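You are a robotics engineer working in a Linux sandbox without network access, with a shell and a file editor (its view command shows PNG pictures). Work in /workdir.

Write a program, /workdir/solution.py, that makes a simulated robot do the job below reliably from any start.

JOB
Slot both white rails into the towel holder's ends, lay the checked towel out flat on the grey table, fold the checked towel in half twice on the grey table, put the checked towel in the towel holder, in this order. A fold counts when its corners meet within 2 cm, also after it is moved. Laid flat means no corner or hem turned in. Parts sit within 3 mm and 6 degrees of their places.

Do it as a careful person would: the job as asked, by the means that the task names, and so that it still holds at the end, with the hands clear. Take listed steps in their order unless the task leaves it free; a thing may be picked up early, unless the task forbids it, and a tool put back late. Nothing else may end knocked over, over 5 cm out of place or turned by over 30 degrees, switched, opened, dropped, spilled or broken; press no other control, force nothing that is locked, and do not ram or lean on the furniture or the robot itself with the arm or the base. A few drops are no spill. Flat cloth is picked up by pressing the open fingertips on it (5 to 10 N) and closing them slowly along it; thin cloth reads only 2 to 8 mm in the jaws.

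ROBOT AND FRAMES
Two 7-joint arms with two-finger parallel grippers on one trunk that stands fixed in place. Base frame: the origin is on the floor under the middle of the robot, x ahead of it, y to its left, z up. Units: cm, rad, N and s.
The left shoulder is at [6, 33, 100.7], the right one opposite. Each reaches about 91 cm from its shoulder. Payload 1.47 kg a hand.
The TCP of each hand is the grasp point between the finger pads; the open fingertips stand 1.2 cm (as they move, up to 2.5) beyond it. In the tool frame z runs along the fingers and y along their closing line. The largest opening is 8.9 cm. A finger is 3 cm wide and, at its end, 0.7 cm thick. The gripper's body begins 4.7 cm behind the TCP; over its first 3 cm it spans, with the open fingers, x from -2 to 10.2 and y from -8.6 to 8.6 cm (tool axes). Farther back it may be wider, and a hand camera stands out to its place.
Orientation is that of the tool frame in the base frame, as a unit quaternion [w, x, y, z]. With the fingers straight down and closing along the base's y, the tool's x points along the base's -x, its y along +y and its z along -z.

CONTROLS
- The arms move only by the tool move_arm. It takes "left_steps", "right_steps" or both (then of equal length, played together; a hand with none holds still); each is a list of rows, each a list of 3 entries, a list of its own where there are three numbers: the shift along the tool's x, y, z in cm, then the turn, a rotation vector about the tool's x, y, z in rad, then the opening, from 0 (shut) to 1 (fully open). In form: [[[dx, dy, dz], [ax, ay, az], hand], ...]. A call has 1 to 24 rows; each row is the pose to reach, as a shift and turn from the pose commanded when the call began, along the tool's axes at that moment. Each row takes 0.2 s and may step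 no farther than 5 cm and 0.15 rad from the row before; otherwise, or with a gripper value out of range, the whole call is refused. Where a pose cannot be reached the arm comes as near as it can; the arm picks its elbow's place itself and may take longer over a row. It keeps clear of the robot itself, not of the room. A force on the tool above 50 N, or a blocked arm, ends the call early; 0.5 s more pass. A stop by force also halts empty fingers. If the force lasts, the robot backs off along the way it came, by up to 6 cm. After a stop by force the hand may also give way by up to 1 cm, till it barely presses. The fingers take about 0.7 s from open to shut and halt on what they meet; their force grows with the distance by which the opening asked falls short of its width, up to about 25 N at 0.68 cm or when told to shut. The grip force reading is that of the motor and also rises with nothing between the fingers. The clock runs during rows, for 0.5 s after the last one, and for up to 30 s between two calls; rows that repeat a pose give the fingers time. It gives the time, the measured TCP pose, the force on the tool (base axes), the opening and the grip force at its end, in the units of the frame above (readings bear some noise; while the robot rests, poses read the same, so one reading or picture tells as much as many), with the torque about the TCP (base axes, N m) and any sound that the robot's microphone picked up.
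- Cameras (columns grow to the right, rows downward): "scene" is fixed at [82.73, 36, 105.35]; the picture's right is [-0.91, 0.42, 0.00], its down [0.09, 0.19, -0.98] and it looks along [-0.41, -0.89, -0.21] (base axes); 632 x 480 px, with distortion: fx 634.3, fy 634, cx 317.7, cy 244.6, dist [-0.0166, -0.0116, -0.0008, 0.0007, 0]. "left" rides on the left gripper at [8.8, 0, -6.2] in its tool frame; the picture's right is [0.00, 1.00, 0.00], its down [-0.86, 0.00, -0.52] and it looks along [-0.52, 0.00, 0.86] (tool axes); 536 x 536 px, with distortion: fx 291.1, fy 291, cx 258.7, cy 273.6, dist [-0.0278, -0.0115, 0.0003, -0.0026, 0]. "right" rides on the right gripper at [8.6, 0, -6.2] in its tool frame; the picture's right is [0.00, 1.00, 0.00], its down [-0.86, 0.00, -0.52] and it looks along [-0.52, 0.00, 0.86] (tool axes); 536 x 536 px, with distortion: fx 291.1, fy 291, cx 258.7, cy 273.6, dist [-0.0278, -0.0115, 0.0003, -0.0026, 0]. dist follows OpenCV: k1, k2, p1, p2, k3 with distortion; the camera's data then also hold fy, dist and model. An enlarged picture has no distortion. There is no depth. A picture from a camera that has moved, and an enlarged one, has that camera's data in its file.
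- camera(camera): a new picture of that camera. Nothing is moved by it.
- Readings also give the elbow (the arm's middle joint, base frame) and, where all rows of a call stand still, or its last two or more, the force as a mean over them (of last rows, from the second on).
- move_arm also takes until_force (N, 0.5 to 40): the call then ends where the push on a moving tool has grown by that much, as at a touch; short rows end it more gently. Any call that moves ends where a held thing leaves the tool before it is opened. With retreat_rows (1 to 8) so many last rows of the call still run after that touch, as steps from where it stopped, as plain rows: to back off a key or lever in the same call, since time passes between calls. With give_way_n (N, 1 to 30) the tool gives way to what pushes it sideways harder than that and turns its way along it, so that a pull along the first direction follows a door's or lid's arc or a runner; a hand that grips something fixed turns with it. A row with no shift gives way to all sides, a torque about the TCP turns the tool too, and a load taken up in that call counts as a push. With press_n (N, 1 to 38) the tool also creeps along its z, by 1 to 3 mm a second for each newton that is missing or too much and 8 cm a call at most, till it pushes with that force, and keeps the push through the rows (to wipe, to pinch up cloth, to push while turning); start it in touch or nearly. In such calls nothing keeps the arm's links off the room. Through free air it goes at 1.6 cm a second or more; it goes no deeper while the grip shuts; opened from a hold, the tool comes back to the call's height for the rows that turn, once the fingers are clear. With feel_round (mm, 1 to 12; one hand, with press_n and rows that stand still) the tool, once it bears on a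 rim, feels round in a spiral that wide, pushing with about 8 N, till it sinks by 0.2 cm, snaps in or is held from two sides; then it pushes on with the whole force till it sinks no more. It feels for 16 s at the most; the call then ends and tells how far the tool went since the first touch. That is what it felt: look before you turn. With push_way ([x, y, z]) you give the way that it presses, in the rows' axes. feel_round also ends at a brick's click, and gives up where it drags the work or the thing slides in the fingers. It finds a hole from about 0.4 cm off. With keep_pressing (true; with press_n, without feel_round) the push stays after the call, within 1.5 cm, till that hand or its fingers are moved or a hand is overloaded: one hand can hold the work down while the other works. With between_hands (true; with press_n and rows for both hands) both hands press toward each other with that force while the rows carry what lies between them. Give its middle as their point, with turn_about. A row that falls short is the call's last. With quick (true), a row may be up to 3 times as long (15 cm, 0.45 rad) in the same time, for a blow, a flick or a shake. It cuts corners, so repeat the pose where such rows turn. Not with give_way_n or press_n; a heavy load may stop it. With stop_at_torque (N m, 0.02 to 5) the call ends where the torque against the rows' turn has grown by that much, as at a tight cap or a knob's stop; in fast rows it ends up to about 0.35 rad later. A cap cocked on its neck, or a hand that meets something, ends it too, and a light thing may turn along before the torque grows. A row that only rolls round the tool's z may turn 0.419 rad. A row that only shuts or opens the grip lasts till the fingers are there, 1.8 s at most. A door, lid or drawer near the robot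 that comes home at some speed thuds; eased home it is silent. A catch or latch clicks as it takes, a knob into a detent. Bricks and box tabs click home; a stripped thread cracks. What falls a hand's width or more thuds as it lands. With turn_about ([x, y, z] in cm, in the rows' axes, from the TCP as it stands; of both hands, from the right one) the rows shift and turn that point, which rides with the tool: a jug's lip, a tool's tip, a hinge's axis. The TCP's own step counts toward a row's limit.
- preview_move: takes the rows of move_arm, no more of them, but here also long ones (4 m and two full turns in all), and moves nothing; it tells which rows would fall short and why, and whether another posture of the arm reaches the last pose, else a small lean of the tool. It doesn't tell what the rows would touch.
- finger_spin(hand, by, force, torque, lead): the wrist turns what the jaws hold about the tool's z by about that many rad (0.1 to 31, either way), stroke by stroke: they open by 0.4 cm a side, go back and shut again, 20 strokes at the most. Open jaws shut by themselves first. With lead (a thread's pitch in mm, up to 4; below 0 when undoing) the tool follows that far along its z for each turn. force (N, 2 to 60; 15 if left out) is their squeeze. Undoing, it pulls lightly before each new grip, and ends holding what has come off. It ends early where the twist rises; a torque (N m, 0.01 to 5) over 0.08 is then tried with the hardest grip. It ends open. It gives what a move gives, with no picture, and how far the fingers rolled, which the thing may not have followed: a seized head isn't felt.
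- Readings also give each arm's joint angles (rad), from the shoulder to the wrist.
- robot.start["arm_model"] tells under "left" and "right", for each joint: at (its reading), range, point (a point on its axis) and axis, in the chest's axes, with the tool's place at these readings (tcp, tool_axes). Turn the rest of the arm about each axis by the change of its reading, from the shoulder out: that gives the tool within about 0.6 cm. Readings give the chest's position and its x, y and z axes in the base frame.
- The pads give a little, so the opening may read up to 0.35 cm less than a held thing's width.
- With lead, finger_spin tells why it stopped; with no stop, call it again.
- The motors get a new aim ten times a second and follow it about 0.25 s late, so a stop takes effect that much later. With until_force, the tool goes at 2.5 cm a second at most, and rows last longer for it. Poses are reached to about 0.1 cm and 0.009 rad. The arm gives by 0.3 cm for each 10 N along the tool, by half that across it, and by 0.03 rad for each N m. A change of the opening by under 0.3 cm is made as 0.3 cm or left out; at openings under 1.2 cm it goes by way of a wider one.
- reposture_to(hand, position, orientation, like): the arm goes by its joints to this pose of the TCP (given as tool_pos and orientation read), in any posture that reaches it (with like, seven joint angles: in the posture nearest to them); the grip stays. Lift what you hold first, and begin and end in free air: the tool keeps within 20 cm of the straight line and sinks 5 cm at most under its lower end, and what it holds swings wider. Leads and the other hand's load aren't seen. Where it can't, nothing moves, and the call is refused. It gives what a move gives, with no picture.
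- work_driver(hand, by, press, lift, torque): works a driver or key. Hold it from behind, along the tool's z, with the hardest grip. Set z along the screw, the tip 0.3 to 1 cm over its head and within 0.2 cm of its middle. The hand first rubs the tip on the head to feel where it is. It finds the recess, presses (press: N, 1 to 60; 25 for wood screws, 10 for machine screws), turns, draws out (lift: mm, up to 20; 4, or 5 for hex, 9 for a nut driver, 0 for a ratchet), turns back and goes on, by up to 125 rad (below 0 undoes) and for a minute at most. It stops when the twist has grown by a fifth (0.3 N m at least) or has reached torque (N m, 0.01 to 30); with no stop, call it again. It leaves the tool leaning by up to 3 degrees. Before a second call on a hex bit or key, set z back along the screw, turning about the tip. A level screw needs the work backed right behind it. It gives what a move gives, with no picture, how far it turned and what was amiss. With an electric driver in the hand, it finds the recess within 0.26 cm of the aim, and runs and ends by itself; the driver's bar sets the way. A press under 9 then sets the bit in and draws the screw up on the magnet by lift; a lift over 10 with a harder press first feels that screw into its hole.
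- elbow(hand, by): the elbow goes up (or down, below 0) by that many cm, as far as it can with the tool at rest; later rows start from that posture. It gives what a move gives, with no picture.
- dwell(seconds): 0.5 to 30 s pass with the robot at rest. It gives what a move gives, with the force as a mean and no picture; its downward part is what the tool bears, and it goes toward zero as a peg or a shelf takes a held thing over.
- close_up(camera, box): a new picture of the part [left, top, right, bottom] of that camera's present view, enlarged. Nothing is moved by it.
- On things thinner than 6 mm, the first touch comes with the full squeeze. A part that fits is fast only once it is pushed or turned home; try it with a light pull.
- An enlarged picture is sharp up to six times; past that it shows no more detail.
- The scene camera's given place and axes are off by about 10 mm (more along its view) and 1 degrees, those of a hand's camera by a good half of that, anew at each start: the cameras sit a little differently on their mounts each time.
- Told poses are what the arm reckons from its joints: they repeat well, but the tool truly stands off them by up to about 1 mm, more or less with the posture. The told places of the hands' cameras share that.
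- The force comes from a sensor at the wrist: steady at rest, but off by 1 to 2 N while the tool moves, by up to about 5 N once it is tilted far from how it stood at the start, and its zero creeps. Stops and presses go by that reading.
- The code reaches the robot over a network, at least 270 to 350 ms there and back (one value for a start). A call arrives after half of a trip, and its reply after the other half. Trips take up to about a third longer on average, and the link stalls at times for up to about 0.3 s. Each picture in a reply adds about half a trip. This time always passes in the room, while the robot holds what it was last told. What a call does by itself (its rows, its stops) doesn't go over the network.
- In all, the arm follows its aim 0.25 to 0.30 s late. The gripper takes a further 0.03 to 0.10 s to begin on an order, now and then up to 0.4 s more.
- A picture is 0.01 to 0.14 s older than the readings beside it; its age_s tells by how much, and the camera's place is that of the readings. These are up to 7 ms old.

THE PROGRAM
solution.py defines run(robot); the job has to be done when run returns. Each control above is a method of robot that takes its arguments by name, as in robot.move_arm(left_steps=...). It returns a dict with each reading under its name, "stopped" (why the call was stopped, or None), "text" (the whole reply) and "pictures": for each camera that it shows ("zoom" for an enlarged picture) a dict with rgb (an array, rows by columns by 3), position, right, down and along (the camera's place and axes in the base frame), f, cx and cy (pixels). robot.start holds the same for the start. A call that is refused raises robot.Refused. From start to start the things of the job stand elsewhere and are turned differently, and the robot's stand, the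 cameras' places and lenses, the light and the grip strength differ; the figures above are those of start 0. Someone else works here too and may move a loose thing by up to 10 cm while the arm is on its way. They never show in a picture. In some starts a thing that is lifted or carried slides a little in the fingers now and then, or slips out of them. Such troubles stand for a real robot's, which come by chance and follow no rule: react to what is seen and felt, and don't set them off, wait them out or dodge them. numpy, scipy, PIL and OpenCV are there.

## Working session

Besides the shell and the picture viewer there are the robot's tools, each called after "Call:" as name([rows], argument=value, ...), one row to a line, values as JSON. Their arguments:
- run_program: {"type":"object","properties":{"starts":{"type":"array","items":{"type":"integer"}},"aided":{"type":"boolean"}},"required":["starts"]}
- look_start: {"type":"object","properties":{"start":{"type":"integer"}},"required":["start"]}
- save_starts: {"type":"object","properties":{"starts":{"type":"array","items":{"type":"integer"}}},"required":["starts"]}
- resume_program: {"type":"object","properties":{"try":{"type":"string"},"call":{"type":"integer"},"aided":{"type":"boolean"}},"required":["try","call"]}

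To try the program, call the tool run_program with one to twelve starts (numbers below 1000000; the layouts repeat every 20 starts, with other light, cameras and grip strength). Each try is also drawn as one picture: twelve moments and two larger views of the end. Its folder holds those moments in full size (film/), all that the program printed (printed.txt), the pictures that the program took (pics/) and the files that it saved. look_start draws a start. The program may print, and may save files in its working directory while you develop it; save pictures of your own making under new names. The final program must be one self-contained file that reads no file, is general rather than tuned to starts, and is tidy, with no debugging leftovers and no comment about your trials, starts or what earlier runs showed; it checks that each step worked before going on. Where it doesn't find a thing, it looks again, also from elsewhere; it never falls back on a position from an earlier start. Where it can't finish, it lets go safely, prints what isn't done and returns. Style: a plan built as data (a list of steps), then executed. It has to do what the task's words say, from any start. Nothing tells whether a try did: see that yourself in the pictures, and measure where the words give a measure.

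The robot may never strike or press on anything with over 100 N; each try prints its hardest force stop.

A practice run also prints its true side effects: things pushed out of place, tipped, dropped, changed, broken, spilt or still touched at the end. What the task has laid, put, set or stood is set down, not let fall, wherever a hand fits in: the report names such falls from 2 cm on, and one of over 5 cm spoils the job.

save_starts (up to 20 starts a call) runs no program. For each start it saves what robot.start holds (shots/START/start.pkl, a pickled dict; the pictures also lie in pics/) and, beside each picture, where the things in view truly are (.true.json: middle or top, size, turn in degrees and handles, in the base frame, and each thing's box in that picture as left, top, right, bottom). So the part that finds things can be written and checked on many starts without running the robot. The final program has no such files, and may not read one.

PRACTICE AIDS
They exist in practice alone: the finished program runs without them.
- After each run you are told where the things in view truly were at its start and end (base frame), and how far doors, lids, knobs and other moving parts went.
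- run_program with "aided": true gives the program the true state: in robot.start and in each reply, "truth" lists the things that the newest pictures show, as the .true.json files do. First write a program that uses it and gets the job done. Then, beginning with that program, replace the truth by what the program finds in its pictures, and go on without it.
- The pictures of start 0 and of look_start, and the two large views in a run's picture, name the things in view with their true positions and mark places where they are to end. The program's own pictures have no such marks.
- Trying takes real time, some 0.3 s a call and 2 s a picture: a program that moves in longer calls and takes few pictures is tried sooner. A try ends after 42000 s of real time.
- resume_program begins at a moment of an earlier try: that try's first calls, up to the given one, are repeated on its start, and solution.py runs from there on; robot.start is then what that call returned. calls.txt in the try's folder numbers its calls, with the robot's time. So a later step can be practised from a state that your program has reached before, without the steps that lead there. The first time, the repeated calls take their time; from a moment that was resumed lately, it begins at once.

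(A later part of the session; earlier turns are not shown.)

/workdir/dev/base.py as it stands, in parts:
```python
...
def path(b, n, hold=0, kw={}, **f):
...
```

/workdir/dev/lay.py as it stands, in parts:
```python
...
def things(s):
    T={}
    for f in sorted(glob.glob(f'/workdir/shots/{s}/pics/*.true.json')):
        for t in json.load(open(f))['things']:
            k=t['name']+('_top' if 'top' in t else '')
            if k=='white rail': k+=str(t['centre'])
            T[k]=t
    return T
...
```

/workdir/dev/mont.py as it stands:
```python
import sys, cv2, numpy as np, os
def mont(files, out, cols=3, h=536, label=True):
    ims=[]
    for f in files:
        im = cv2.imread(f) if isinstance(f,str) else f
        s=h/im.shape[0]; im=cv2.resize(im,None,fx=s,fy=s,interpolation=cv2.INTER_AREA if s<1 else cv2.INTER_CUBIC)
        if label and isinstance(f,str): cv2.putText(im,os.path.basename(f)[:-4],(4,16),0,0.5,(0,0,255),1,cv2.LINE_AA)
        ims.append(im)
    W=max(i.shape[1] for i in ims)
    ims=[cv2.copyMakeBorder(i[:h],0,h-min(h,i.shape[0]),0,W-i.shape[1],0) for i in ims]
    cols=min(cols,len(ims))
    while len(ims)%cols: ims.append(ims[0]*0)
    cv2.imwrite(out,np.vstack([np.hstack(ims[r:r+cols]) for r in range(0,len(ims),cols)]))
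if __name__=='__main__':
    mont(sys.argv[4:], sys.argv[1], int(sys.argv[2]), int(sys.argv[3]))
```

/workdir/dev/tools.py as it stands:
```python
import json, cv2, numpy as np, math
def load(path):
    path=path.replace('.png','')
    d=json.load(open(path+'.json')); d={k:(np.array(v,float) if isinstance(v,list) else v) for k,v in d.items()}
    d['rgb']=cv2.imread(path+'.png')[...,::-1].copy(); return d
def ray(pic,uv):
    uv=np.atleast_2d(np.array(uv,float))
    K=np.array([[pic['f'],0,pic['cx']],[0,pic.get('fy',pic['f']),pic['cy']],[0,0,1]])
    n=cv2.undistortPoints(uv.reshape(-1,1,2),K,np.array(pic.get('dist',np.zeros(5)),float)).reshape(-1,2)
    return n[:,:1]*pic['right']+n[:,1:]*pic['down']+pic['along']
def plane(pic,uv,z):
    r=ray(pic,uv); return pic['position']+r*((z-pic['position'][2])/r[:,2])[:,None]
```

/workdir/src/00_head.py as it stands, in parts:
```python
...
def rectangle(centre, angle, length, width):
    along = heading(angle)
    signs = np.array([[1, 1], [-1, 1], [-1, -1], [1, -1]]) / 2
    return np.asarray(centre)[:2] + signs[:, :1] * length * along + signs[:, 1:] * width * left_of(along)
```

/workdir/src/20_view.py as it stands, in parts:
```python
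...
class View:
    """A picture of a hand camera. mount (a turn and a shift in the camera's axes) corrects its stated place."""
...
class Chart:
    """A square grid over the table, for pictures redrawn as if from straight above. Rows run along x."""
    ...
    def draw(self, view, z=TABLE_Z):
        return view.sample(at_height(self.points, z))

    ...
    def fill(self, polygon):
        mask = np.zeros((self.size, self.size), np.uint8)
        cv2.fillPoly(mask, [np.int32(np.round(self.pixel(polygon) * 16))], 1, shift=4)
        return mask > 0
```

Call:
run_program(starts=[9,10,11,12,13,14,15,16,17,18,19], aided=true)

```text
start 9: the program ran to its end; ended at 25 s after 11 calls; force stops 0; side effects: none; picture: runs/024_start9/film.png
truly, at the start (base frame, cm): towel holder middle [41.6, -49.0, 76.5], turned -24.0 degrees; white rail middle [38.3, -47.6, 76.9], turned 66.0 degrees; white rail middle [44.9, -50.5, 76.9], turned 66.0 degrees; checked towel middle [46.0, -10.1, 76.3], its own corners [[36.2, -11.8, 74.1], [42.9, -19.6, 74.9], [59.2, -1.7, 74.1], [40.2, -13.6, 78.7]], 18% lying open; grey table top [58.5, -23.0, 74.0], turned 90.0 degrees; towel holder top [41.6, -49.0, 74.8], turned -24.0 degrees; laundry tub middle [59.1, 25.7, 78.2], turned -87.0 degrees
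truly, at the end (base frame, cm): towel holder middle [41.6, -49.0, 76.5], turned -24.0 degrees; white rail middle [38.3, -47.6, 76.9], turned 66.0 degrees; white rail middle [44.9, -50.5, 76.9], turned 66.0 degrees; checked towel middle [46.0, -10.1, 76.3], its own corners [[36.2, -11.8, 74.1], [42.9, -19.6, 74.9], [59.2, -1.7, 74.1], [40.2, -13.6, 78.7]], 18% lying open; grey table top [58.5, -23.0, 74.0], turned 90.0 degrees; towel holder top [41.6, -49.0, 74.8], turned -24.0 degrees

start 10: the program ran to its end; ended at 24 s after 11 calls; force stops 0; side effects: none; picture: runs/024_start10/film.png
truly, at the start (base frame, cm): towel holder middle [56.8, -55.3, 76.5], turned -102.0 degrees; white rail middle [57.5, -51.8, 76.9], turned -12.0 degrees; white rail middle [56.0, -58.8, 76.9], turned -12.0 degrees; checked towel middle [51.0, -20.1, 76.3], its own corners [[41.2, -21.8, 74.1], [47.9, -29.6, 74.9], [64.2, -11.7, 74.1], [45.2, -23.6, 78.7]], 18% lying open; grey table top [63.5, -33.0, 74.0], turned 90.0 degrees; towel holder top [56.8, -55.3, 74.8], turned -102.0 degrees
truly, at the end (base frame, cm): towel holder middle [56.8, -55.3, 76.5], turned -102.0 degrees; white rail middle [57.5, -51.8, 76.9], turned -12.0 degrees; white rail middle [56.0, -58.8, 76.9], turned -12.0 degrees; checked towel middle [51.0, -20.1, 76.3], its own corners [[41.2, -21.8, 74.1], [47.9, -29.6, 74.9], [64.2, -11.7, 74.1], [45.2, -23.6, 78.7]], 18% lying open; grey table top [63.5, -33.0, 74.0], turned 90.0 degrees; towel holder top [56.8, -55.3, 74.8], turned -102.0 degrees

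start 11: the program ran to its end; ended at 24 s after 11 calls; force stops 0; side effects: none; picture: runs/024_start11/film.png
truly, at the start (base frame, cm): towel holder middle [55.1, -57.5, 76.5], turned 88.0 degrees; white rail middle [54.9, -61.1, 76.9], turned 178.0 degrees; white rail middle [55.2, -53.9, 76.9], turned 178.0 degrees; checked towel middle [56.0, -20.2, 76.3], its own corners [[46.2, -21.8, 74.1], [52.9, -29.6, 74.9], [69.2, -11.7, 74.1], [50.2, -23.6, 78.7]], 18% lying open; grey table top [68.5, -33.0, 74.0], turned 90.0 degrees; towel holder top [55.1, -57.5, 74.8], turned 88.0 degrees
truly, at the end (base frame, cm): towel holder middle [55.1, -57.5, 76.5], turned 88.0 degrees; white rail middle [54.9, -61.1, 76.9], turned 178.0 degrees; white rail middle [55.2, -53.9, 76.9], turned 178.0 degrees; checked towel middle [56.0, -20.2, 76.3], its own corners [[46.2, -21.8, 74.1], [52.9, -29.6, 74.9], [69.2, -11.7, 74.1], [50.2, -23.6, 78.7]], 18% lying open; grey table top [68.5, -33.0, 74.0], turned 90.0 degrees; towel holder top [55.1, -57.5, 74.8], turned 88.0 degrees

start 12: the program crashed; ended at 3 s after 1 calls; force stops 0; side effects: none; picture: runs/024_start12/film.png
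truly, at the start (base frame, cm): towel holder middle [48.4, -33.4, 76.5], turned 101.0 degrees; white rail middle [49.1, -36.9, 76.9], turned -169.0 degrees; white rail middle [47.8, -29.8, 76.9], turned -169.0 degrees; checked towel middle [56.0, -0.1, 76.3], its own corners [[46.2, -1.8, 74.1], [52.9, -9.6, 74.9], [69.2, 8.3, 74.1], [50.2, -3.6, 78.7]], 18% lying open; grey table top [68.5, -13.0, 74.0], turned 90.0 degrees; towel holder top [48.4, -33.4, 74.8], turned 101.0 degrees
truly, at the end (base frame, cm): towel holder middle [48.4, -33.4, 76.5], turned 101.0 degrees; white rail middle [49.1, -36.9, 76.9], turned -169.0 degrees; white rail middle [47.8, -29.8, 76.9], turned -169.0 degrees; checked towel middle [56.0, -0.1, 76.3], its own corners [[46.2, -1.8, 74.1], [52.9, -9.6, 74.9], [69.2, 8.3, 74.1], [50.2, -3.6, 78.7]], 18% lying open; grey table top [68.5, -13.0, 74.0], turned 90.0 degrees; towel holder top [48.4, -33.4, 74.8], turned 101.0 degrees
Traceback (most recent call last):
  File "solution.py", line 354, in run
    arms.go({'left': Aim([28, 38, 108], PI, FULL_GAP), 'right': eye.aim_at([48, -45, 74], 50, PI / 2)}, rest=1)
    ~~~~~~~^^^^^^^^^^^^^^^^^^^^^^^^^^^^^^^^^^^^^^^^^^^^^^^^^^^^^^^^^^^^^^^^^^^^^^^^^^^^^^^^^^^^^^^^^^^^^^^^^^^^
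  File "solution.py", line 234, in go
    return self.play(frames + frames[-1:] * rest, **options)
           ~~~~~~~~~^^^^^^^^^^^^^^^^^^^^^^^^^^^^^^^^^^^^^^^^
  File "solution.py", line 228, in play
    raise Trouble(next(line for line in reply["text"].splitlines() if "out of reach" in line))
<run_path>.Trouble: right hand out of reach, approached as far as the arm can: row 10 (row 10: the arm would meet the robot's body; short by 0.4 cm and 0.157 rad)

start 13: the program ran to its end; ended at 24 s after 11 calls; force stops 0; side effects: none; picture: runs/024_start13/film.png
truly, at the start (base frame, cm): towel holder middle [47.0, -60.3, 76.5], turned 171.0 degrees; white rail middle [50.6, -60.9, 76.9], turned -99.0 degrees; white rail middle [43.5, -59.7, 76.9], turned -99.0 degrees; checked towel middle [46.0, -25.1, 76.3], its own corners [[36.2, -26.8, 74.1], [42.9, -34.6, 74.9], [59.2, -16.7, 74.1], [40.2, -28.6, 78.7]], 18% lying open; grey table top [58.5, -38.0, 74.0], turned 90.0 degrees; laundry tub middle [54.3, 8.7, 78.2], turned -79.0 degrees
truly, at the end (base frame, cm): towel holder middle [47.0, -60.3, 76.5], turned 171.0 degrees; white rail middle [50.6, -60.9, 76.9], turned -99.0 degrees; white rail middle [43.5, -59.7, 76.9], turned -99.0 degrees; checked towel middle [46.0, -25.1, 76.3], its own corners [[36.2, -26.8, 74.1], [42.9, -34.6, 74.9], [59.2, -16.7, 74.1], [40.2, -28.6, 78.7]], 18% lying open; grey table top [58.5, -38.0, 74.0], turned 90.0 degrees

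start 14: the program ran to its end; ended at 24 s after 11 calls; force stops 0; side effects: none; picture: runs/024_start14/film.png
truly, at the start (base frame, cm): towel holder middle [48.7, -38.6, 76.5], turned -19.0 degrees; white rail middle [45.3, -37.4, 76.9], turned 71.0 degrees; white rail middle [52.1, -39.8, 76.9], turned 71.0 degrees; checked towel middle [51.0, -5.1, 76.3], its own corners [[41.2, -6.8, 74.1], [47.9, -14.6, 74.9], [64.2, 3.3, 74.1], [45.2, -8.6, 78.7]], 18% lying open; grey table top [63.5, -18.0, 74.0], turned 90.0 degrees; towel holder top [48.7, -38.6, 74.8], turned -19.0 degrees
truly, at the end (base frame, cm): towel holder middle [48.7, -38.6, 76.5], turned -19.0 degrees; white rail middle [45.3, -37.4, 76.9], turned 71.0 degrees; white rail middle [52.1, -39.8, 76.9], turned 71.0 degrees; checked towel middle [51.0, -5.1, 76.3], its own corners [[41.2, -6.8, 74.1], [47.9, -14.6, 74.9], [64.2, 3.3, 74.1], [45.2, -8.6, 78.7]], 18% lying open; grey table top [63.5, -18.0, 74.0], turned 90.0 degrees; towel holder top [48.7, -38.6, 74.8], turned -19.0 degrees

start 15: the program ran to its end; ended at 25 s after 11 calls; force stops 0; side effects: none; picture: runs/024_start15/film.png
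truly, at the start (base frame, cm): towel holder middle [56.2, -51.6, 76.5], turned -74.0 degrees; white rail middle [55.2, -48.2, 76.9], turned 16.0 degrees; white rail middle [57.2, -55.1, 76.9], turned 16.0 degrees; checked towel middle [51.0, -10.2, 76.3], its own corners [[41.2, -11.8, 74.1], [47.9, -19.6, 74.9], [64.2, -1.7, 74.1], [45.2, -13.6, 78.7]], 18% lying open; grey table top [63.5, -23.0, 74.0], turned 90.0 degrees; towel holder top [56.2, -51.6, 74.8], turned -74.0 degrees; laundry tub middle [68.4, 27.6, 78.2], turned -117.0 degrees
truly, at the end (base frame, cm): towel holder middle [56.2, -51.6, 76.5], turned -74.0 degrees; white rail middle [55.2, -48.2, 76.9], turned 16.0 degrees; white rail middle [57.2, -55.1, 76.9], turned 16.0 degrees; checked towel middle [51.0, -10.2, 76.3], its own corners [[41.2, -11.8, 74.1], [47.9, -19.6, 74.9], [64.2, -1.7, 74.1], [45.2, -13.6, 78.7]], 18% lying open; grey table top [63.5, -23.0, 74.0], turned 90.0 degrees

start 16: the program ran to its end; ended at 23 s after 11 calls; force stops 0; side effects: none; picture: runs/024_start16/film.png
truly, at the start (base frame, cm): towel holder middle [44.7, -53.3, 76.5], turned 93.0 degrees; white rail middle [44.9, -56.9, 76.9], turned -177.0 degrees; white rail middle [44.5, -49.7, 76.9], turned -177.0 degrees; checked towel middle [46.0, -15.2, 76.3], its own corners [[36.2, -16.8, 74.1], [42.9, -24.6, 74.9], [59.2, -6.7, 74.1], [40.2, -18.6, 78.7]], 18% lying open; grey table top [58.5, -28.0, 74.0], turned 90.0 degrees; towel holder top [44.7, -53.3, 74.8], turned 93.0 degrees
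truly, at the end (base frame, cm): towel holder middle [44.7, -53.3, 76.5], turned 93.0 degrees; white rail middle [44.9, -56.9, 76.9], turned -177.0 degrees; white rail middle [44.5, -49.7, 76.9], turned -177.0 degrees; checked towel middle [46.0, -15.2, 76.3], its own corners [[36.2, -16.8, 74.1], [42.9, -24.6, 74.9], [59.2, -6.7, 74.1], [40.2, -18.6, 78.7]], 18% lying open; grey table top [58.5, -28.0, 74.0], turned 90.0 degrees

start 17: the program ran to its end; ended at 24 s after 11 calls; force stops 0; side effects: none; picture: runs/024_start17/film.png
truly, at the start (base frame, cm): towel holder middle [52.0, -41.1, 76.5], turned 90.0 degrees; white rail middle [52.0, -44.7, 76.9], turned -180.0 degrees; white rail middle [51.9, -37.5, 76.9], turned -180.0 degrees; checked towel middle [46.0, -5.1, 76.3], its own corners [[36.2, -6.8, 74.1], [42.9, -14.6, 74.9], [59.2, 3.3, 74.1], [40.2, -8.6, 78.7]], 18% lying open; grey table top [58.5, -18.0, 74.0], turned 90.0 degrees; towel holder top [52.0, -41.1, 74.8], turned 90.0 degrees; laundry tub middle [52.3, 28.8, 78.2], turned -66.0 degrees
truly, at the end (base frame, cm): towel holder middle [52.0, -41.1, 76.5], turned 90.0 degrees; white rail middle [52.0, -44.7, 76.9], turned -180.0 degrees; white rail middle [51.9, -37.5, 76.9], turned -180.0 degrees; checked towel middle [46.0, -5.1, 76.3], its own corners [[36.2, -6.8, 74.1], [42.9, -14.6, 74.9], [59.2, 3.3, 74.1], [40.2, -8.6, 78.7]], 18% lying open; grey table top [58.5, -18.0, 74.0], turned 90.0 degrees; towel holder top [52.0, -41.1, 74.8], turned 90.0 degrees; laundry tub middle [52.3, 28.8, 78.2], turned -66.0 degrees

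start 18: the program ran to its end; ended at 23 s after 11 calls; force stops 0; side effects: none; picture: runs/024_start18/film.png
truly, at the start (base frame, cm): towel holder middle [50.9, -49.9, 76.5], turned 121.0 degrees; white rail middle [52.7, -53.0, 76.9], turned -149.0 degrees; white rail middle [49.0, -46.9, 76.9], turned -149.0 degrees; checked towel middle [51.0, -10.2, 76.3], its own corners [[41.2, -11.8, 74.1], [47.9, -19.6, 74.9], [64.2, -1.7, 74.1], [45.2, -13.6, 78.7]], 18% lying open; grey table top [63.5, -23.0, 74.0], turned 90.0 degrees; towel holder top [50.9, -49.9, 74.8], turned 121.0 degrees
truly, at the end (base frame, cm): towel holder middle [50.9, -49.9, 76.5], turned 121.0 degrees; white rail middle [52.7, -53.0, 76.9], turned -149.0 degrees; white rail middle [49.0, -46.9, 76.9], turned -149.0 degrees; checked towel middle [51.0, -10.2, 76.3], its own corners [[41.2, -11.8, 74.1], [47.9, -19.6, 74.9], [64.2, -1.7, 74.1], [45.2, -13.6, 78.7]], 18% lying open; grey table top [63.5, -23.0, 74.0], turned 90.0 degrees

start 19: the program ran to its end; ended at 24 s after 11 calls; force stops 0; side effects: none; picture: runs/024_start19/film.png
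truly, at the start (base frame, cm): towel holder middle [47.1, -39.7, 76.5], turned -130.0 degrees; white rail middle [49.5, -36.9, 76.9], turned -40.0 degrees; white rail middle [44.8, -42.4, 76.9], turned -40.0 degrees; checked towel middle [51.0, -5.1, 76.3], its own corners [[41.2, -6.8, 74.1], [47.9, -14.6, 74.9], [64.2, 3.3, 74.1], [45.2, -8.6, 78.7]], 18% lying open; grey table top [63.5, -18.0, 74.0], turned 90.0 degrees; towel holder top [47.1, -39.7, 74.8], turned -130.0 degrees; teal t-shirt middle [65.6, -76.8, 77.6], its own corners (two of the hem, then the upper outer ends) [[67.0, -85.0, 74.6], [65.2, -78.1, 74.5], [76.0, -72.1, 74.5], [58.2, -82.5, 74.5]], the middle of its top edge [68.1, -69.0, 75.0], 19% lying open; laundry tub middle [66.5, -77.6, 78.2], turned -90.0 degrees
truly, at the end (base frame, cm): towel holder middle [47.1, -39.7, 76.5], turned -130.0 degrees; white rail middle [49.5, -36.9, 76.9], turned -40.0 degrees; white rail middle [44.8, -42.4, 76.9], turned -40.0 degrees; checked towel middle [51.0, -5.1, 76.3], its own corners [[41.2, -6.8, 74.1], [47.9, -14.6, 74.9], [64.2, 3.3, 74.1], [45.2, -8.6, 78.7]], 18% lying open; grey table top [63.5, -18.0, 74.0], turned 90.0 degrees; laundry tub middle [58.5, 35.0, 78.2], turned -79.0 degrees
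```

```bash
cd /workdir && python3 - <<'E'
import sys,glob; sys.path.insert(0,'dev')
from mont import mont
D=[f'runs/023_start{s}' if s<9 else f'runs/024_start{s}' for s in range(20)]
R=[sorted(glob.glob(d+'/pics/*_right.png')) for d in D]
mont([r[1] for r in R],'tmp/m.png',5,360,False); mont([r[-1] for r in R],'tmp/m2.png',5,360,False)
E
```

```text
Traceback (most recent call last):
  File "<stdin>", line 5, in <module>
IndexError: list index out of range
```

View /workdir/tmp/m.png

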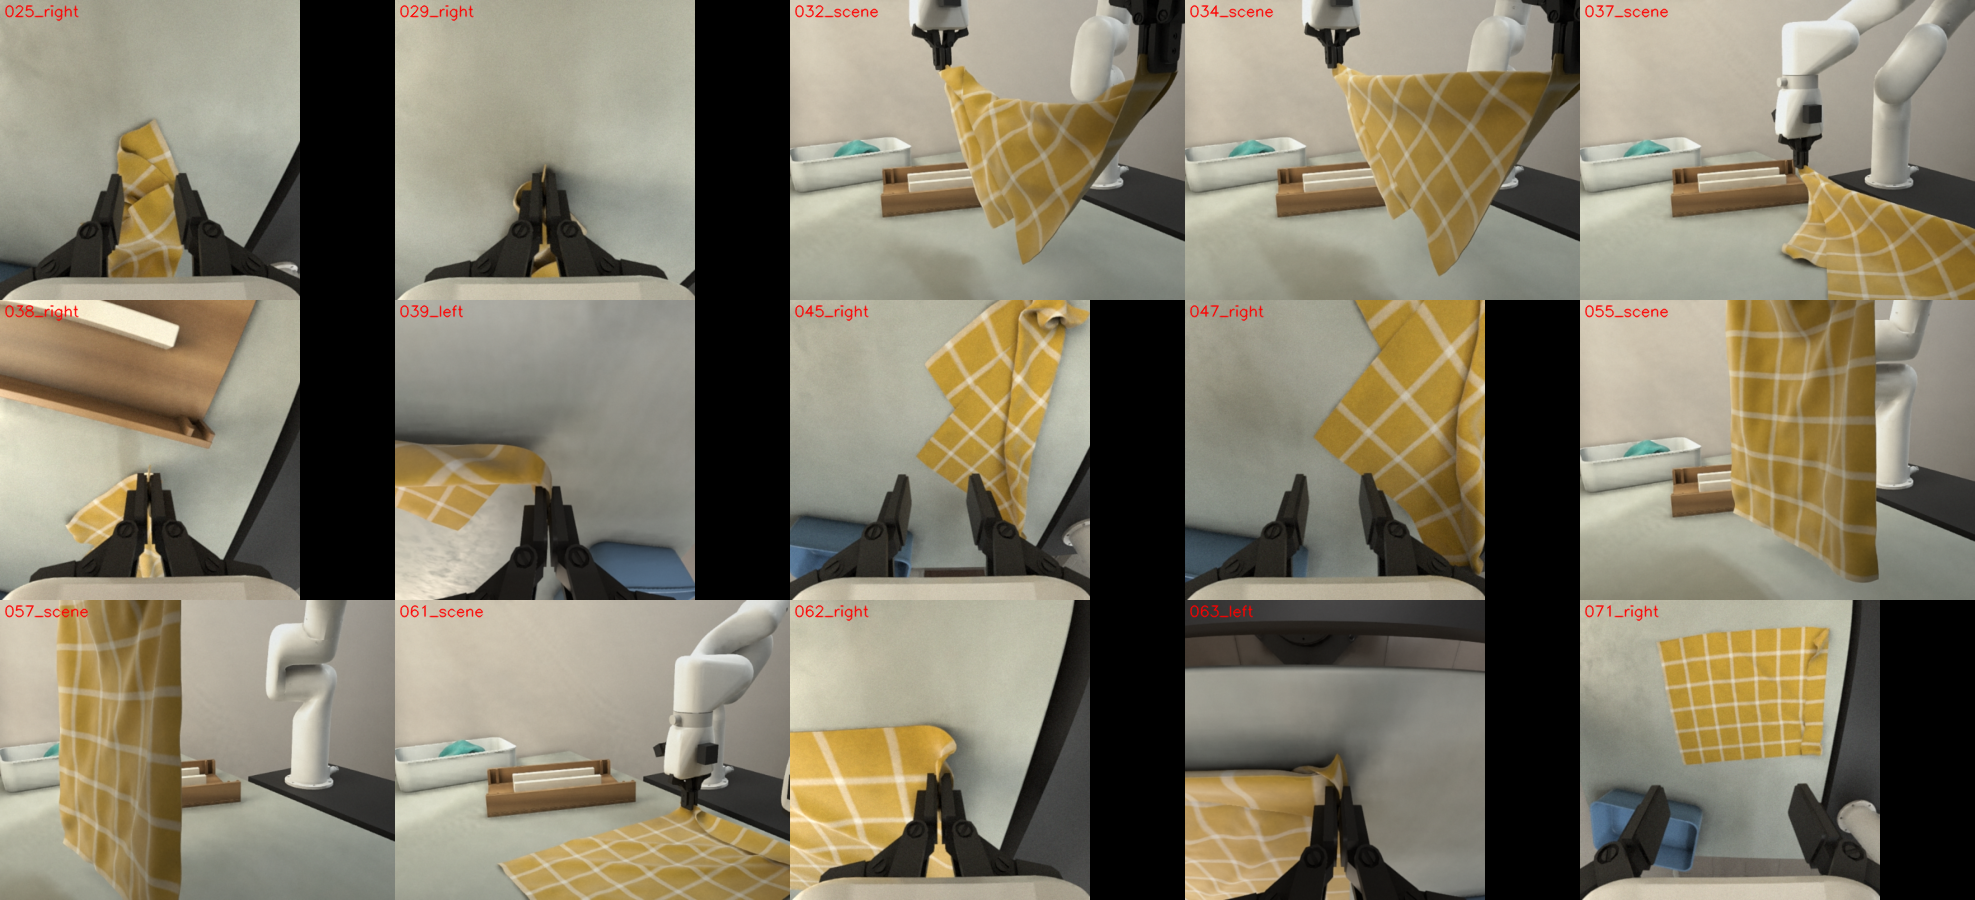

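View /workdir/tmp/m2.png

```text
The path /workdir/tmp/m2.png does not exist. Please provide a valid path.
```

```bash
cd /workdir && python3 - <<'E'
import sys,glob,pickle; sys.path.insert(0,'dev')
import numpy as np
from mont import mont
for s in range(20):
    S=pickle.load(open(f'shots/{s}/start.pkl','rb'))
    print(s,*[np.round(S[k],n).tolist() for k,n in (('left_tool_pos',0),('right_tool_pos',0),('right_joint angles',1))], np.round(S['left_orientation'],1).tolist() if abs(S['left_orientation'][2])<.99 else '', np.round(S['right_orientation'],1).tolist() if abs(S['right_orientation'][2])<.99 else '')
print([j['range'] for j in S['arm_model']['right']['joints']] if 'joints' in S['arm_model']['right'] else S['arm_model']['right'])
D=[f'runs/023_start{s}' if s<9 else f'runs/024_start{s}' for s in range(20) if s!=12]
R=[sorted(glob.glob(d+'/pics/*_right.png')) for d in D]
mont([r[1] for r in R],'tmp/m.png',5,340,False); mont([r[-1] for r in R],'tmp/m2.png',5,340,False)
E
```

```text
0 [46.0, -7.0, 102.0] [19.0, -71.0, 99.0] [-1.2, -0.2, -0.0, 2.2, -0.0, 1.2, 1.9]  
1 [46.0, -1.0, 108.0] [41.0, -50.0, 104.0] [-1.2, -0.4, 0.6, 2.2, 0.2, 1.3, 2.5]  
2 [46.0, -1.0, 101.0] [35.0, -40.0, 109.0] [-1.1, -0.7, 0.5, 2.2, 0.4, 1.6, 2.5]  
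3 [39.0, -2.0, 109.0] [40.0, -42.0, 104.0] [-1.1, -0.6, 0.6, 2.2, 0.3, 1.4, 2.6]  
4 [46.0, -7.0, 101.0] [42.0, -45.0, 102.0] [-1.3, -0.5, 0.8, 2.2, 0.4, 1.3, 2.5]  
5 [46.0, -7.0, 104.0] [43.0, -48.0, 100.0] [-1.3, -0.4, 0.8, 2.2, 0.3, 1.2, 2.5]  
6 [39.0, -3.0, 109.0] [37.0, -53.0, 109.0] [-1.1, -0.4, 0.4, 2.0, 0.2, 1.5, 2.4]  
7 [46.0, -4.0, 100.0] [38.0, -47.0, 109.0] [-1.2, -0.5, 0.6, 2.1, 0.3, 1.5, 2.4]  
8 [39.0, 4.0, 109.0] [41.0, -34.0, 102.0] [-1.1, -0.7, 0.8, 2.3, 0.5, 1.4, 2.7]  
9 [45.0, -9.0, 99.0] [36.0, -43.0, 109.0] [-1.1, -0.7, 0.5, 2.2, 0.3, 1.6, 2.5]  
10 [39.0, -6.0, 107.0] [42.0, -44.0, 104.0] [-1.3, -0.5, 0.8, 2.2, 0.4, 1.4, 2.5]  
11 [46.0, -6.0, 101.0] [40.0, -49.0, 106.0] [-1.2, -0.4, 0.6, 2.1, 0.2, 1.4, 2.5]  
12 [39.0, 3.0, 106.0] [43.0, -32.0, 107.0] [-1.1, -0.7, 0.8, 2.1, 0.5, 1.5, 2.7]  
13 [39.0, -7.0, 107.0] [19.0, -71.0, 102.0] [-1.4, -0.3, 0.1, 2.2, 0.0, 1.3, 1.9]  
14 [39.0, -2.0, 109.0] [44.0, -48.0, 104.0] [-1.2, -0.4, 0.7, 2.1, 0.2, 1.3, 2.6]  
15 [46.0, -2.0, 99.0] [41.0, -49.0, 109.0] [-1.2, -0.4, 0.6, 2.0, 0.2, 1.5, 2.5]  
16 [46.0, -1.0, 107.0] [40.0, -42.0, 105.0] [-1.1, -0.6, 0.6, 2.2, 0.3, 1.4, 2.6]  
17 [51.0, 3.0, 99.0] [36.0, -45.0, 109.0] [-1.1, -0.6, 0.5, 2.1, 0.3, 1.5, 2.5]  
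18 [46.0, -1.0, 101.0] [38.0, -53.0, 109.0] [-1.0, -0.4, 0.4, 2.0, 0.1, 1.5, 2.4]  
19 [50.0, -3.0, 99.0] [45.0, -45.0, 99.0] [-1.3, -0.3, 0.9, 2.2, 0.3, 1.2, 2.6]  
{'at': [-1.27357, -0.33824, 0.86795, 2.18376, 0.27576, 1.19485, 2.60333], 'range': [[-3.05433, 3.05433], [-2.02458, 2.05949], [-3.05433, 3.05433], [-0.05236, 3.15905], [-3.05433, 3.05433], [-1.65806, 3.10669], [-3.05433, 3.05433]], 'point': [[6.0, -33.0, 0.0], [6.0, -33.0, 0.0], [3.15, -23.71, 27.64], [7.92, -25.59, 28.77], [38.71, -41.51, 23.12], [38.71, -41.51, 23.12], [45.24, -45.4, 13.42]], 'axis': [[0.0, 0.0, 1.0], [0.9561, 0.2929, 0.0], [-0.0972, 0.3172, 0.9434], [0.4073, 0.8775, -0.2531], [0.7987, -0.4766, -0.3673], [0.5125, 0.8587, 0.0002], [0.0, 0.0002, -1.0]], 'slides': [False, False, False, False, False, False, False], 'tcp': [45.24, -45.4, -1.56], 'tool_axes': [[-1.0, -0.0001, 0.0], [-0.0001, 1.0, 0.0002], [0.0, 0.0002, -1.0]]}
```

View /workdir/tmp/m.png

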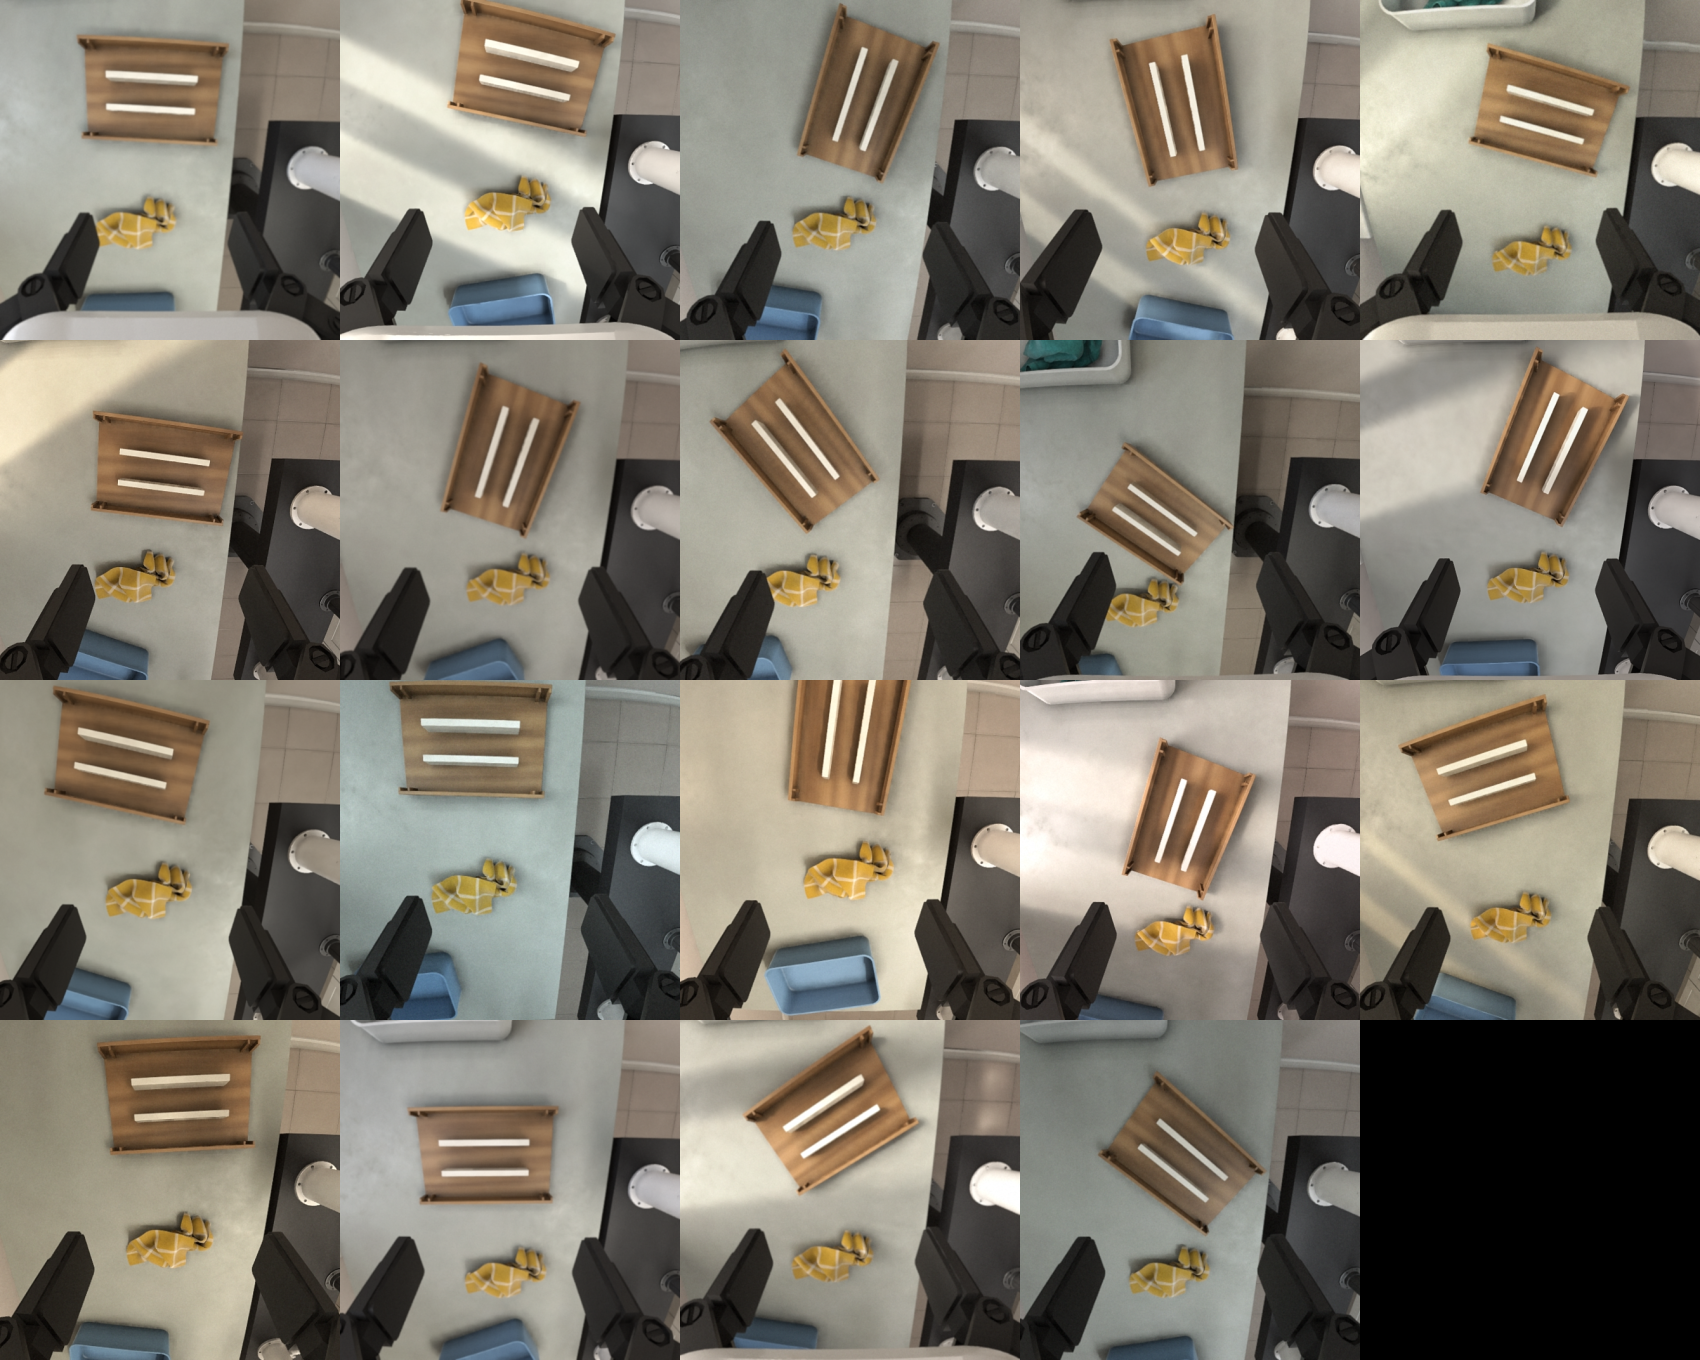

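View /workdir/tmp/m2.png

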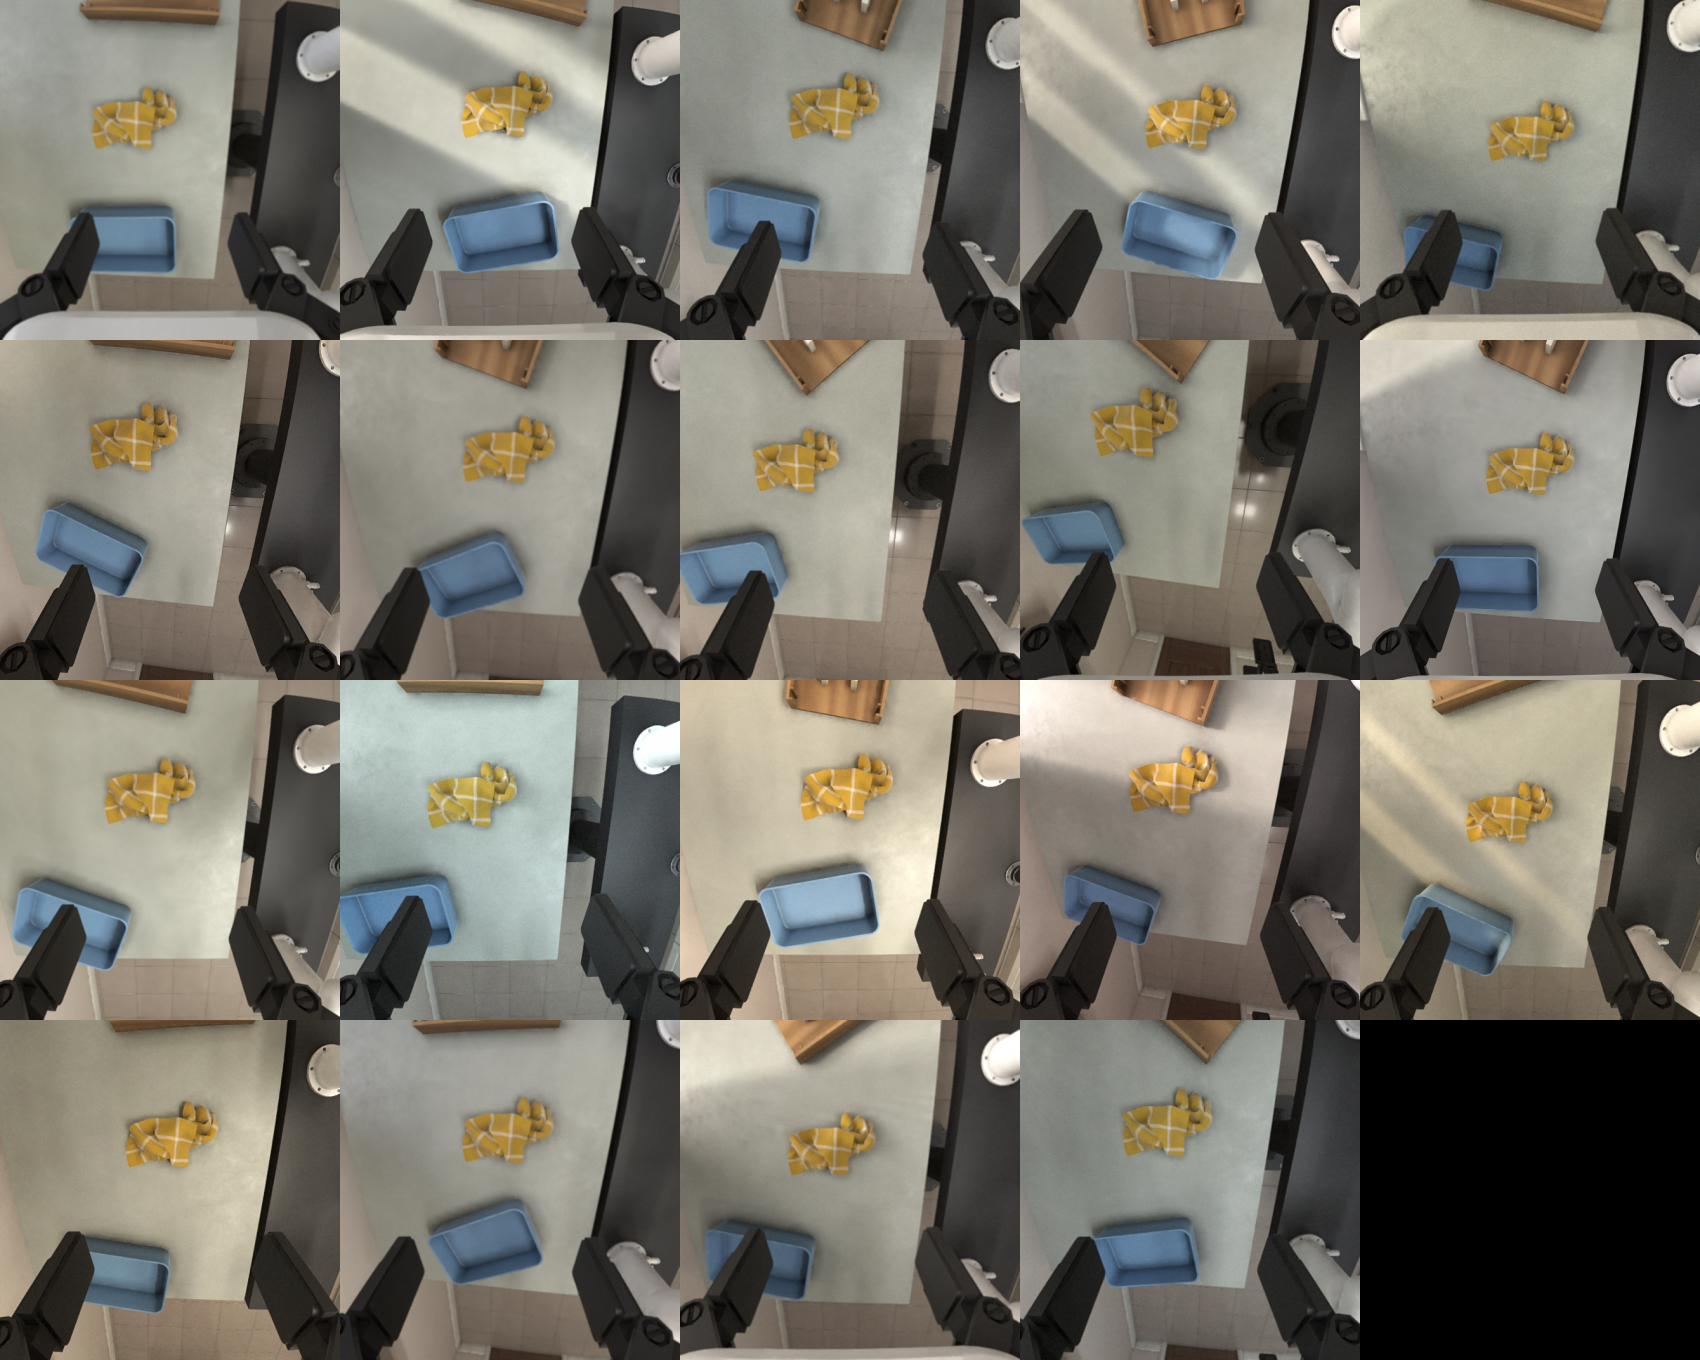

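```bash
cd /workdir && cat > dev/kit.py <<'E'
import sys, glob, json, pickle, importlib.util, types, time
sys.path.insert(0, '/workdir/dev')
import numpy as np, cv2
from tools import load
from mont import mont
from lay import things
S = types.ModuleType('S'); sys.modules['S'] = S
exec(compile(''.join(open(f).read() for f in sorted(glob.glob('/workdir/src/*.py'))), 'src', 'exec'), S.__dict__)
def sdir(s): return f'/workdir/runs/023_start{s}' if s < 9 else f'/workdir/runs/024_start{s}'
def views(d, mount=None, cam='right'):
    mount = np.zeros(6) if mount is None else mount
    return [S.View(load(f), mount) for f in sorted(glob.glob(d + f'/pics/*_{cam}.png')) if '/000_' not in f]
np.set_printoptions(precision=2, suppress=True, linewidth=170)
E
cat > dev/t1.py <<'E'
from kit import *
from scipy.spatial.transform import Rotation as Rot
for s in range(20):
    st = pickle.load(open(f'/workdir/shots/{s}/start.pkl','rb')); p = st['pictures']['right']; q = st['right_orientation']
    R = Rot.from_quat([*q[1:], q[0]]).as_matrix()
    print(s, R.T @ (np.array(p['position']) - st['right_tool_pos']), R.T @ p['along'], round(p['f']), round(p['cx']), round(p['cy']), end=' ')
    if s == 12: print(); continue
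    V = views(sdir(s)); T = things(s); v = V[0]
    ch = S.Chart([50, -35], 50, 0.4); col, ok = ch.draw(v, 74.8)
    L = np.log(col + 4); f = np.stack([L[..., 0] - L[..., 1], L[..., 1] - L[..., 2], L[..., 1]], -1)
    H = T['towel holder']; hm = ch.fill(S.rectangle(H['centre'], np.radians(H['yaw']), 20, 30)) & ok
    tm = ch.fill(S.rectangle(T['checked towel']['centre'], 0, 10, 6)) & ok
    tab = ok & (ch.points[..., 0] > 36) & ~hm
    m = np.median(f[tab], 0)
    print('tab', m, 'wood', np.median(f[hm], 0) - m, 'towel', np.median(f[tm], 0) - m)
E
cd dev && python3 t1.py
```

```text
0 [ 8.67 -0.11 -6.3 ] [-0.52 -0.    0.86] 291 259 274 tab [-0.01  0.06  5.22] wood [ 0.23  0.22 -0.49] towel [ 0.2   0.55 -0.1 ]
1 [ 8.69  0.12 -6.39] [-0.52  0.    0.86] 291 259 274 tab [0.   0.07 5.27] wood [ 0.23  0.23 -0.54] towel [ 0.17  0.5  -0.18]
2 [ 8.51 -0.05 -6.4 ] [-0.52 -0.    0.86] 291 259 274 tab [-0.02  0.06  5.09] wood [ 0.24  0.23 -0.58] towel [ 0.2   0.6  -0.09]
3 [ 8.74  0.1  -6.41] [-0.52  0.    0.86] 291 259 274 tab [0.03 0.08 5.16] wood [ 0.23  0.24 -0.55] towel [ 0.2   0.64 -0.13]
4 [ 8.62  0.11 -6.38] [-0.52 -0.    0.86] 291 259 274 tab [0.01 0.11 5.24] wood [ 0.24  0.25 -0.49] towel [ 0.21  0.66 -0.22]
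5 [ 8.74 -0.08 -6.44] [-0.52  0.    0.86] 291 259 274 tab [0.05 0.12 5.09] wood [ 0.22  0.2  -0.49] towel [ 0.19  0.66 -0.22]
6 [ 8.52  0.08 -6.38] [-0.52 -0.    0.86] 291 259 274 tab [0.02 0.07 5.05] wood [ 0.24  0.23 -0.58] towel [ 0.21  0.63 -0.13]
7 [ 8.61 -0.16 -6.41] [-0.52  0.    0.85] 291 259 274 tab [0.02 0.08 5.16] wood [ 0.24  0.23 -0.51] towel [ 0.2   0.53 -0.12]
8 [ 8.59  0.07 -6.38] [-0.52 -0.    0.86] 291 259 274 tab [-0.    0.07  5.03] wood [ 0.22  0.21 -0.35] towel [ 0.2   0.52 -0.07]
9 [ 8.53  0.1  -6.41] [-0.52  0.    0.86] 291 259 274 tab [0.02 0.06 5.07] wood [ 0.24  0.24 -0.51] towel [ 0.2   0.65 -0.14]
10 [ 8.68 -0.11 -6.41] [-0.52  0.    0.86] 291 259 274 tab [0.02 0.11 5.07] wood [ 0.25  0.24 -0.53] towel [ 0.21  0.69 -0.08]
11 [ 8.46  0.03 -6.42] [-0.52 -0.    0.86] 291 259 274 tab [-0.08  0.03  5.18] wood [ 0.23  0.22 -0.42] towel [ 0.2   0.6  -0.08]
12 [ 8.49 -0.06 -6.44] [-0.52 -0.    0.86] 291 259 274 
13 [ 8.73 -0.08 -6.4 ] [-0.52  0.    0.86] 291 259 274 tab [0.06 0.13 5.22] wood [ 0.25  0.25 -0.52] towel [ 0.19  0.61 -0.07]
14 [ 8.73  0.09 -6.38] [-0.52 -0.    0.86] 291 259 274 tab [0.05 0.06 5.31] wood [ 0.25  0.25 -0.69] towel [ 0.21  0.65 -0.15]
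15 [ 8.75  0.   -6.38] [-0.52  0.    0.86] 291 259 274 tab [0.05 0.14 5.16] wood [ 0.22  0.22 -0.39] towel [ 0.19  0.63 -0.15]
16 [ 8.78 -0.03 -6.44] [-0.52 -0.    0.86] 291 259 274 tab [0.04 0.15 5.01] wood [ 0.24  0.23 -0.53] towel [ 0.2   0.59 -0.01]
17 [ 8.67  0.15 -6.42] [-0.52  0.    0.86] 291 259 274 tab [0.   0.04 5.13] wood [ 0.22  0.19 -0.4 ] towel [ 0.22  0.64 -0.14]
18 [ 8.52  0.   -6.39] [-0.52 -0.    0.86] 291 259 274 tab [0.02 0.08 5.16] wood [ 0.26  0.28 -0.35] towel [ 0.19  0.55 -0.14]
19 [ 8.76 -0.07 -6.43] [-0.52 -0.    0.86] 291 259 274 tab [-0.03  0.05  4.91] wood [ 0.21  0.17 -0.38] towel [ 0.21  0.65 -0.01]
```

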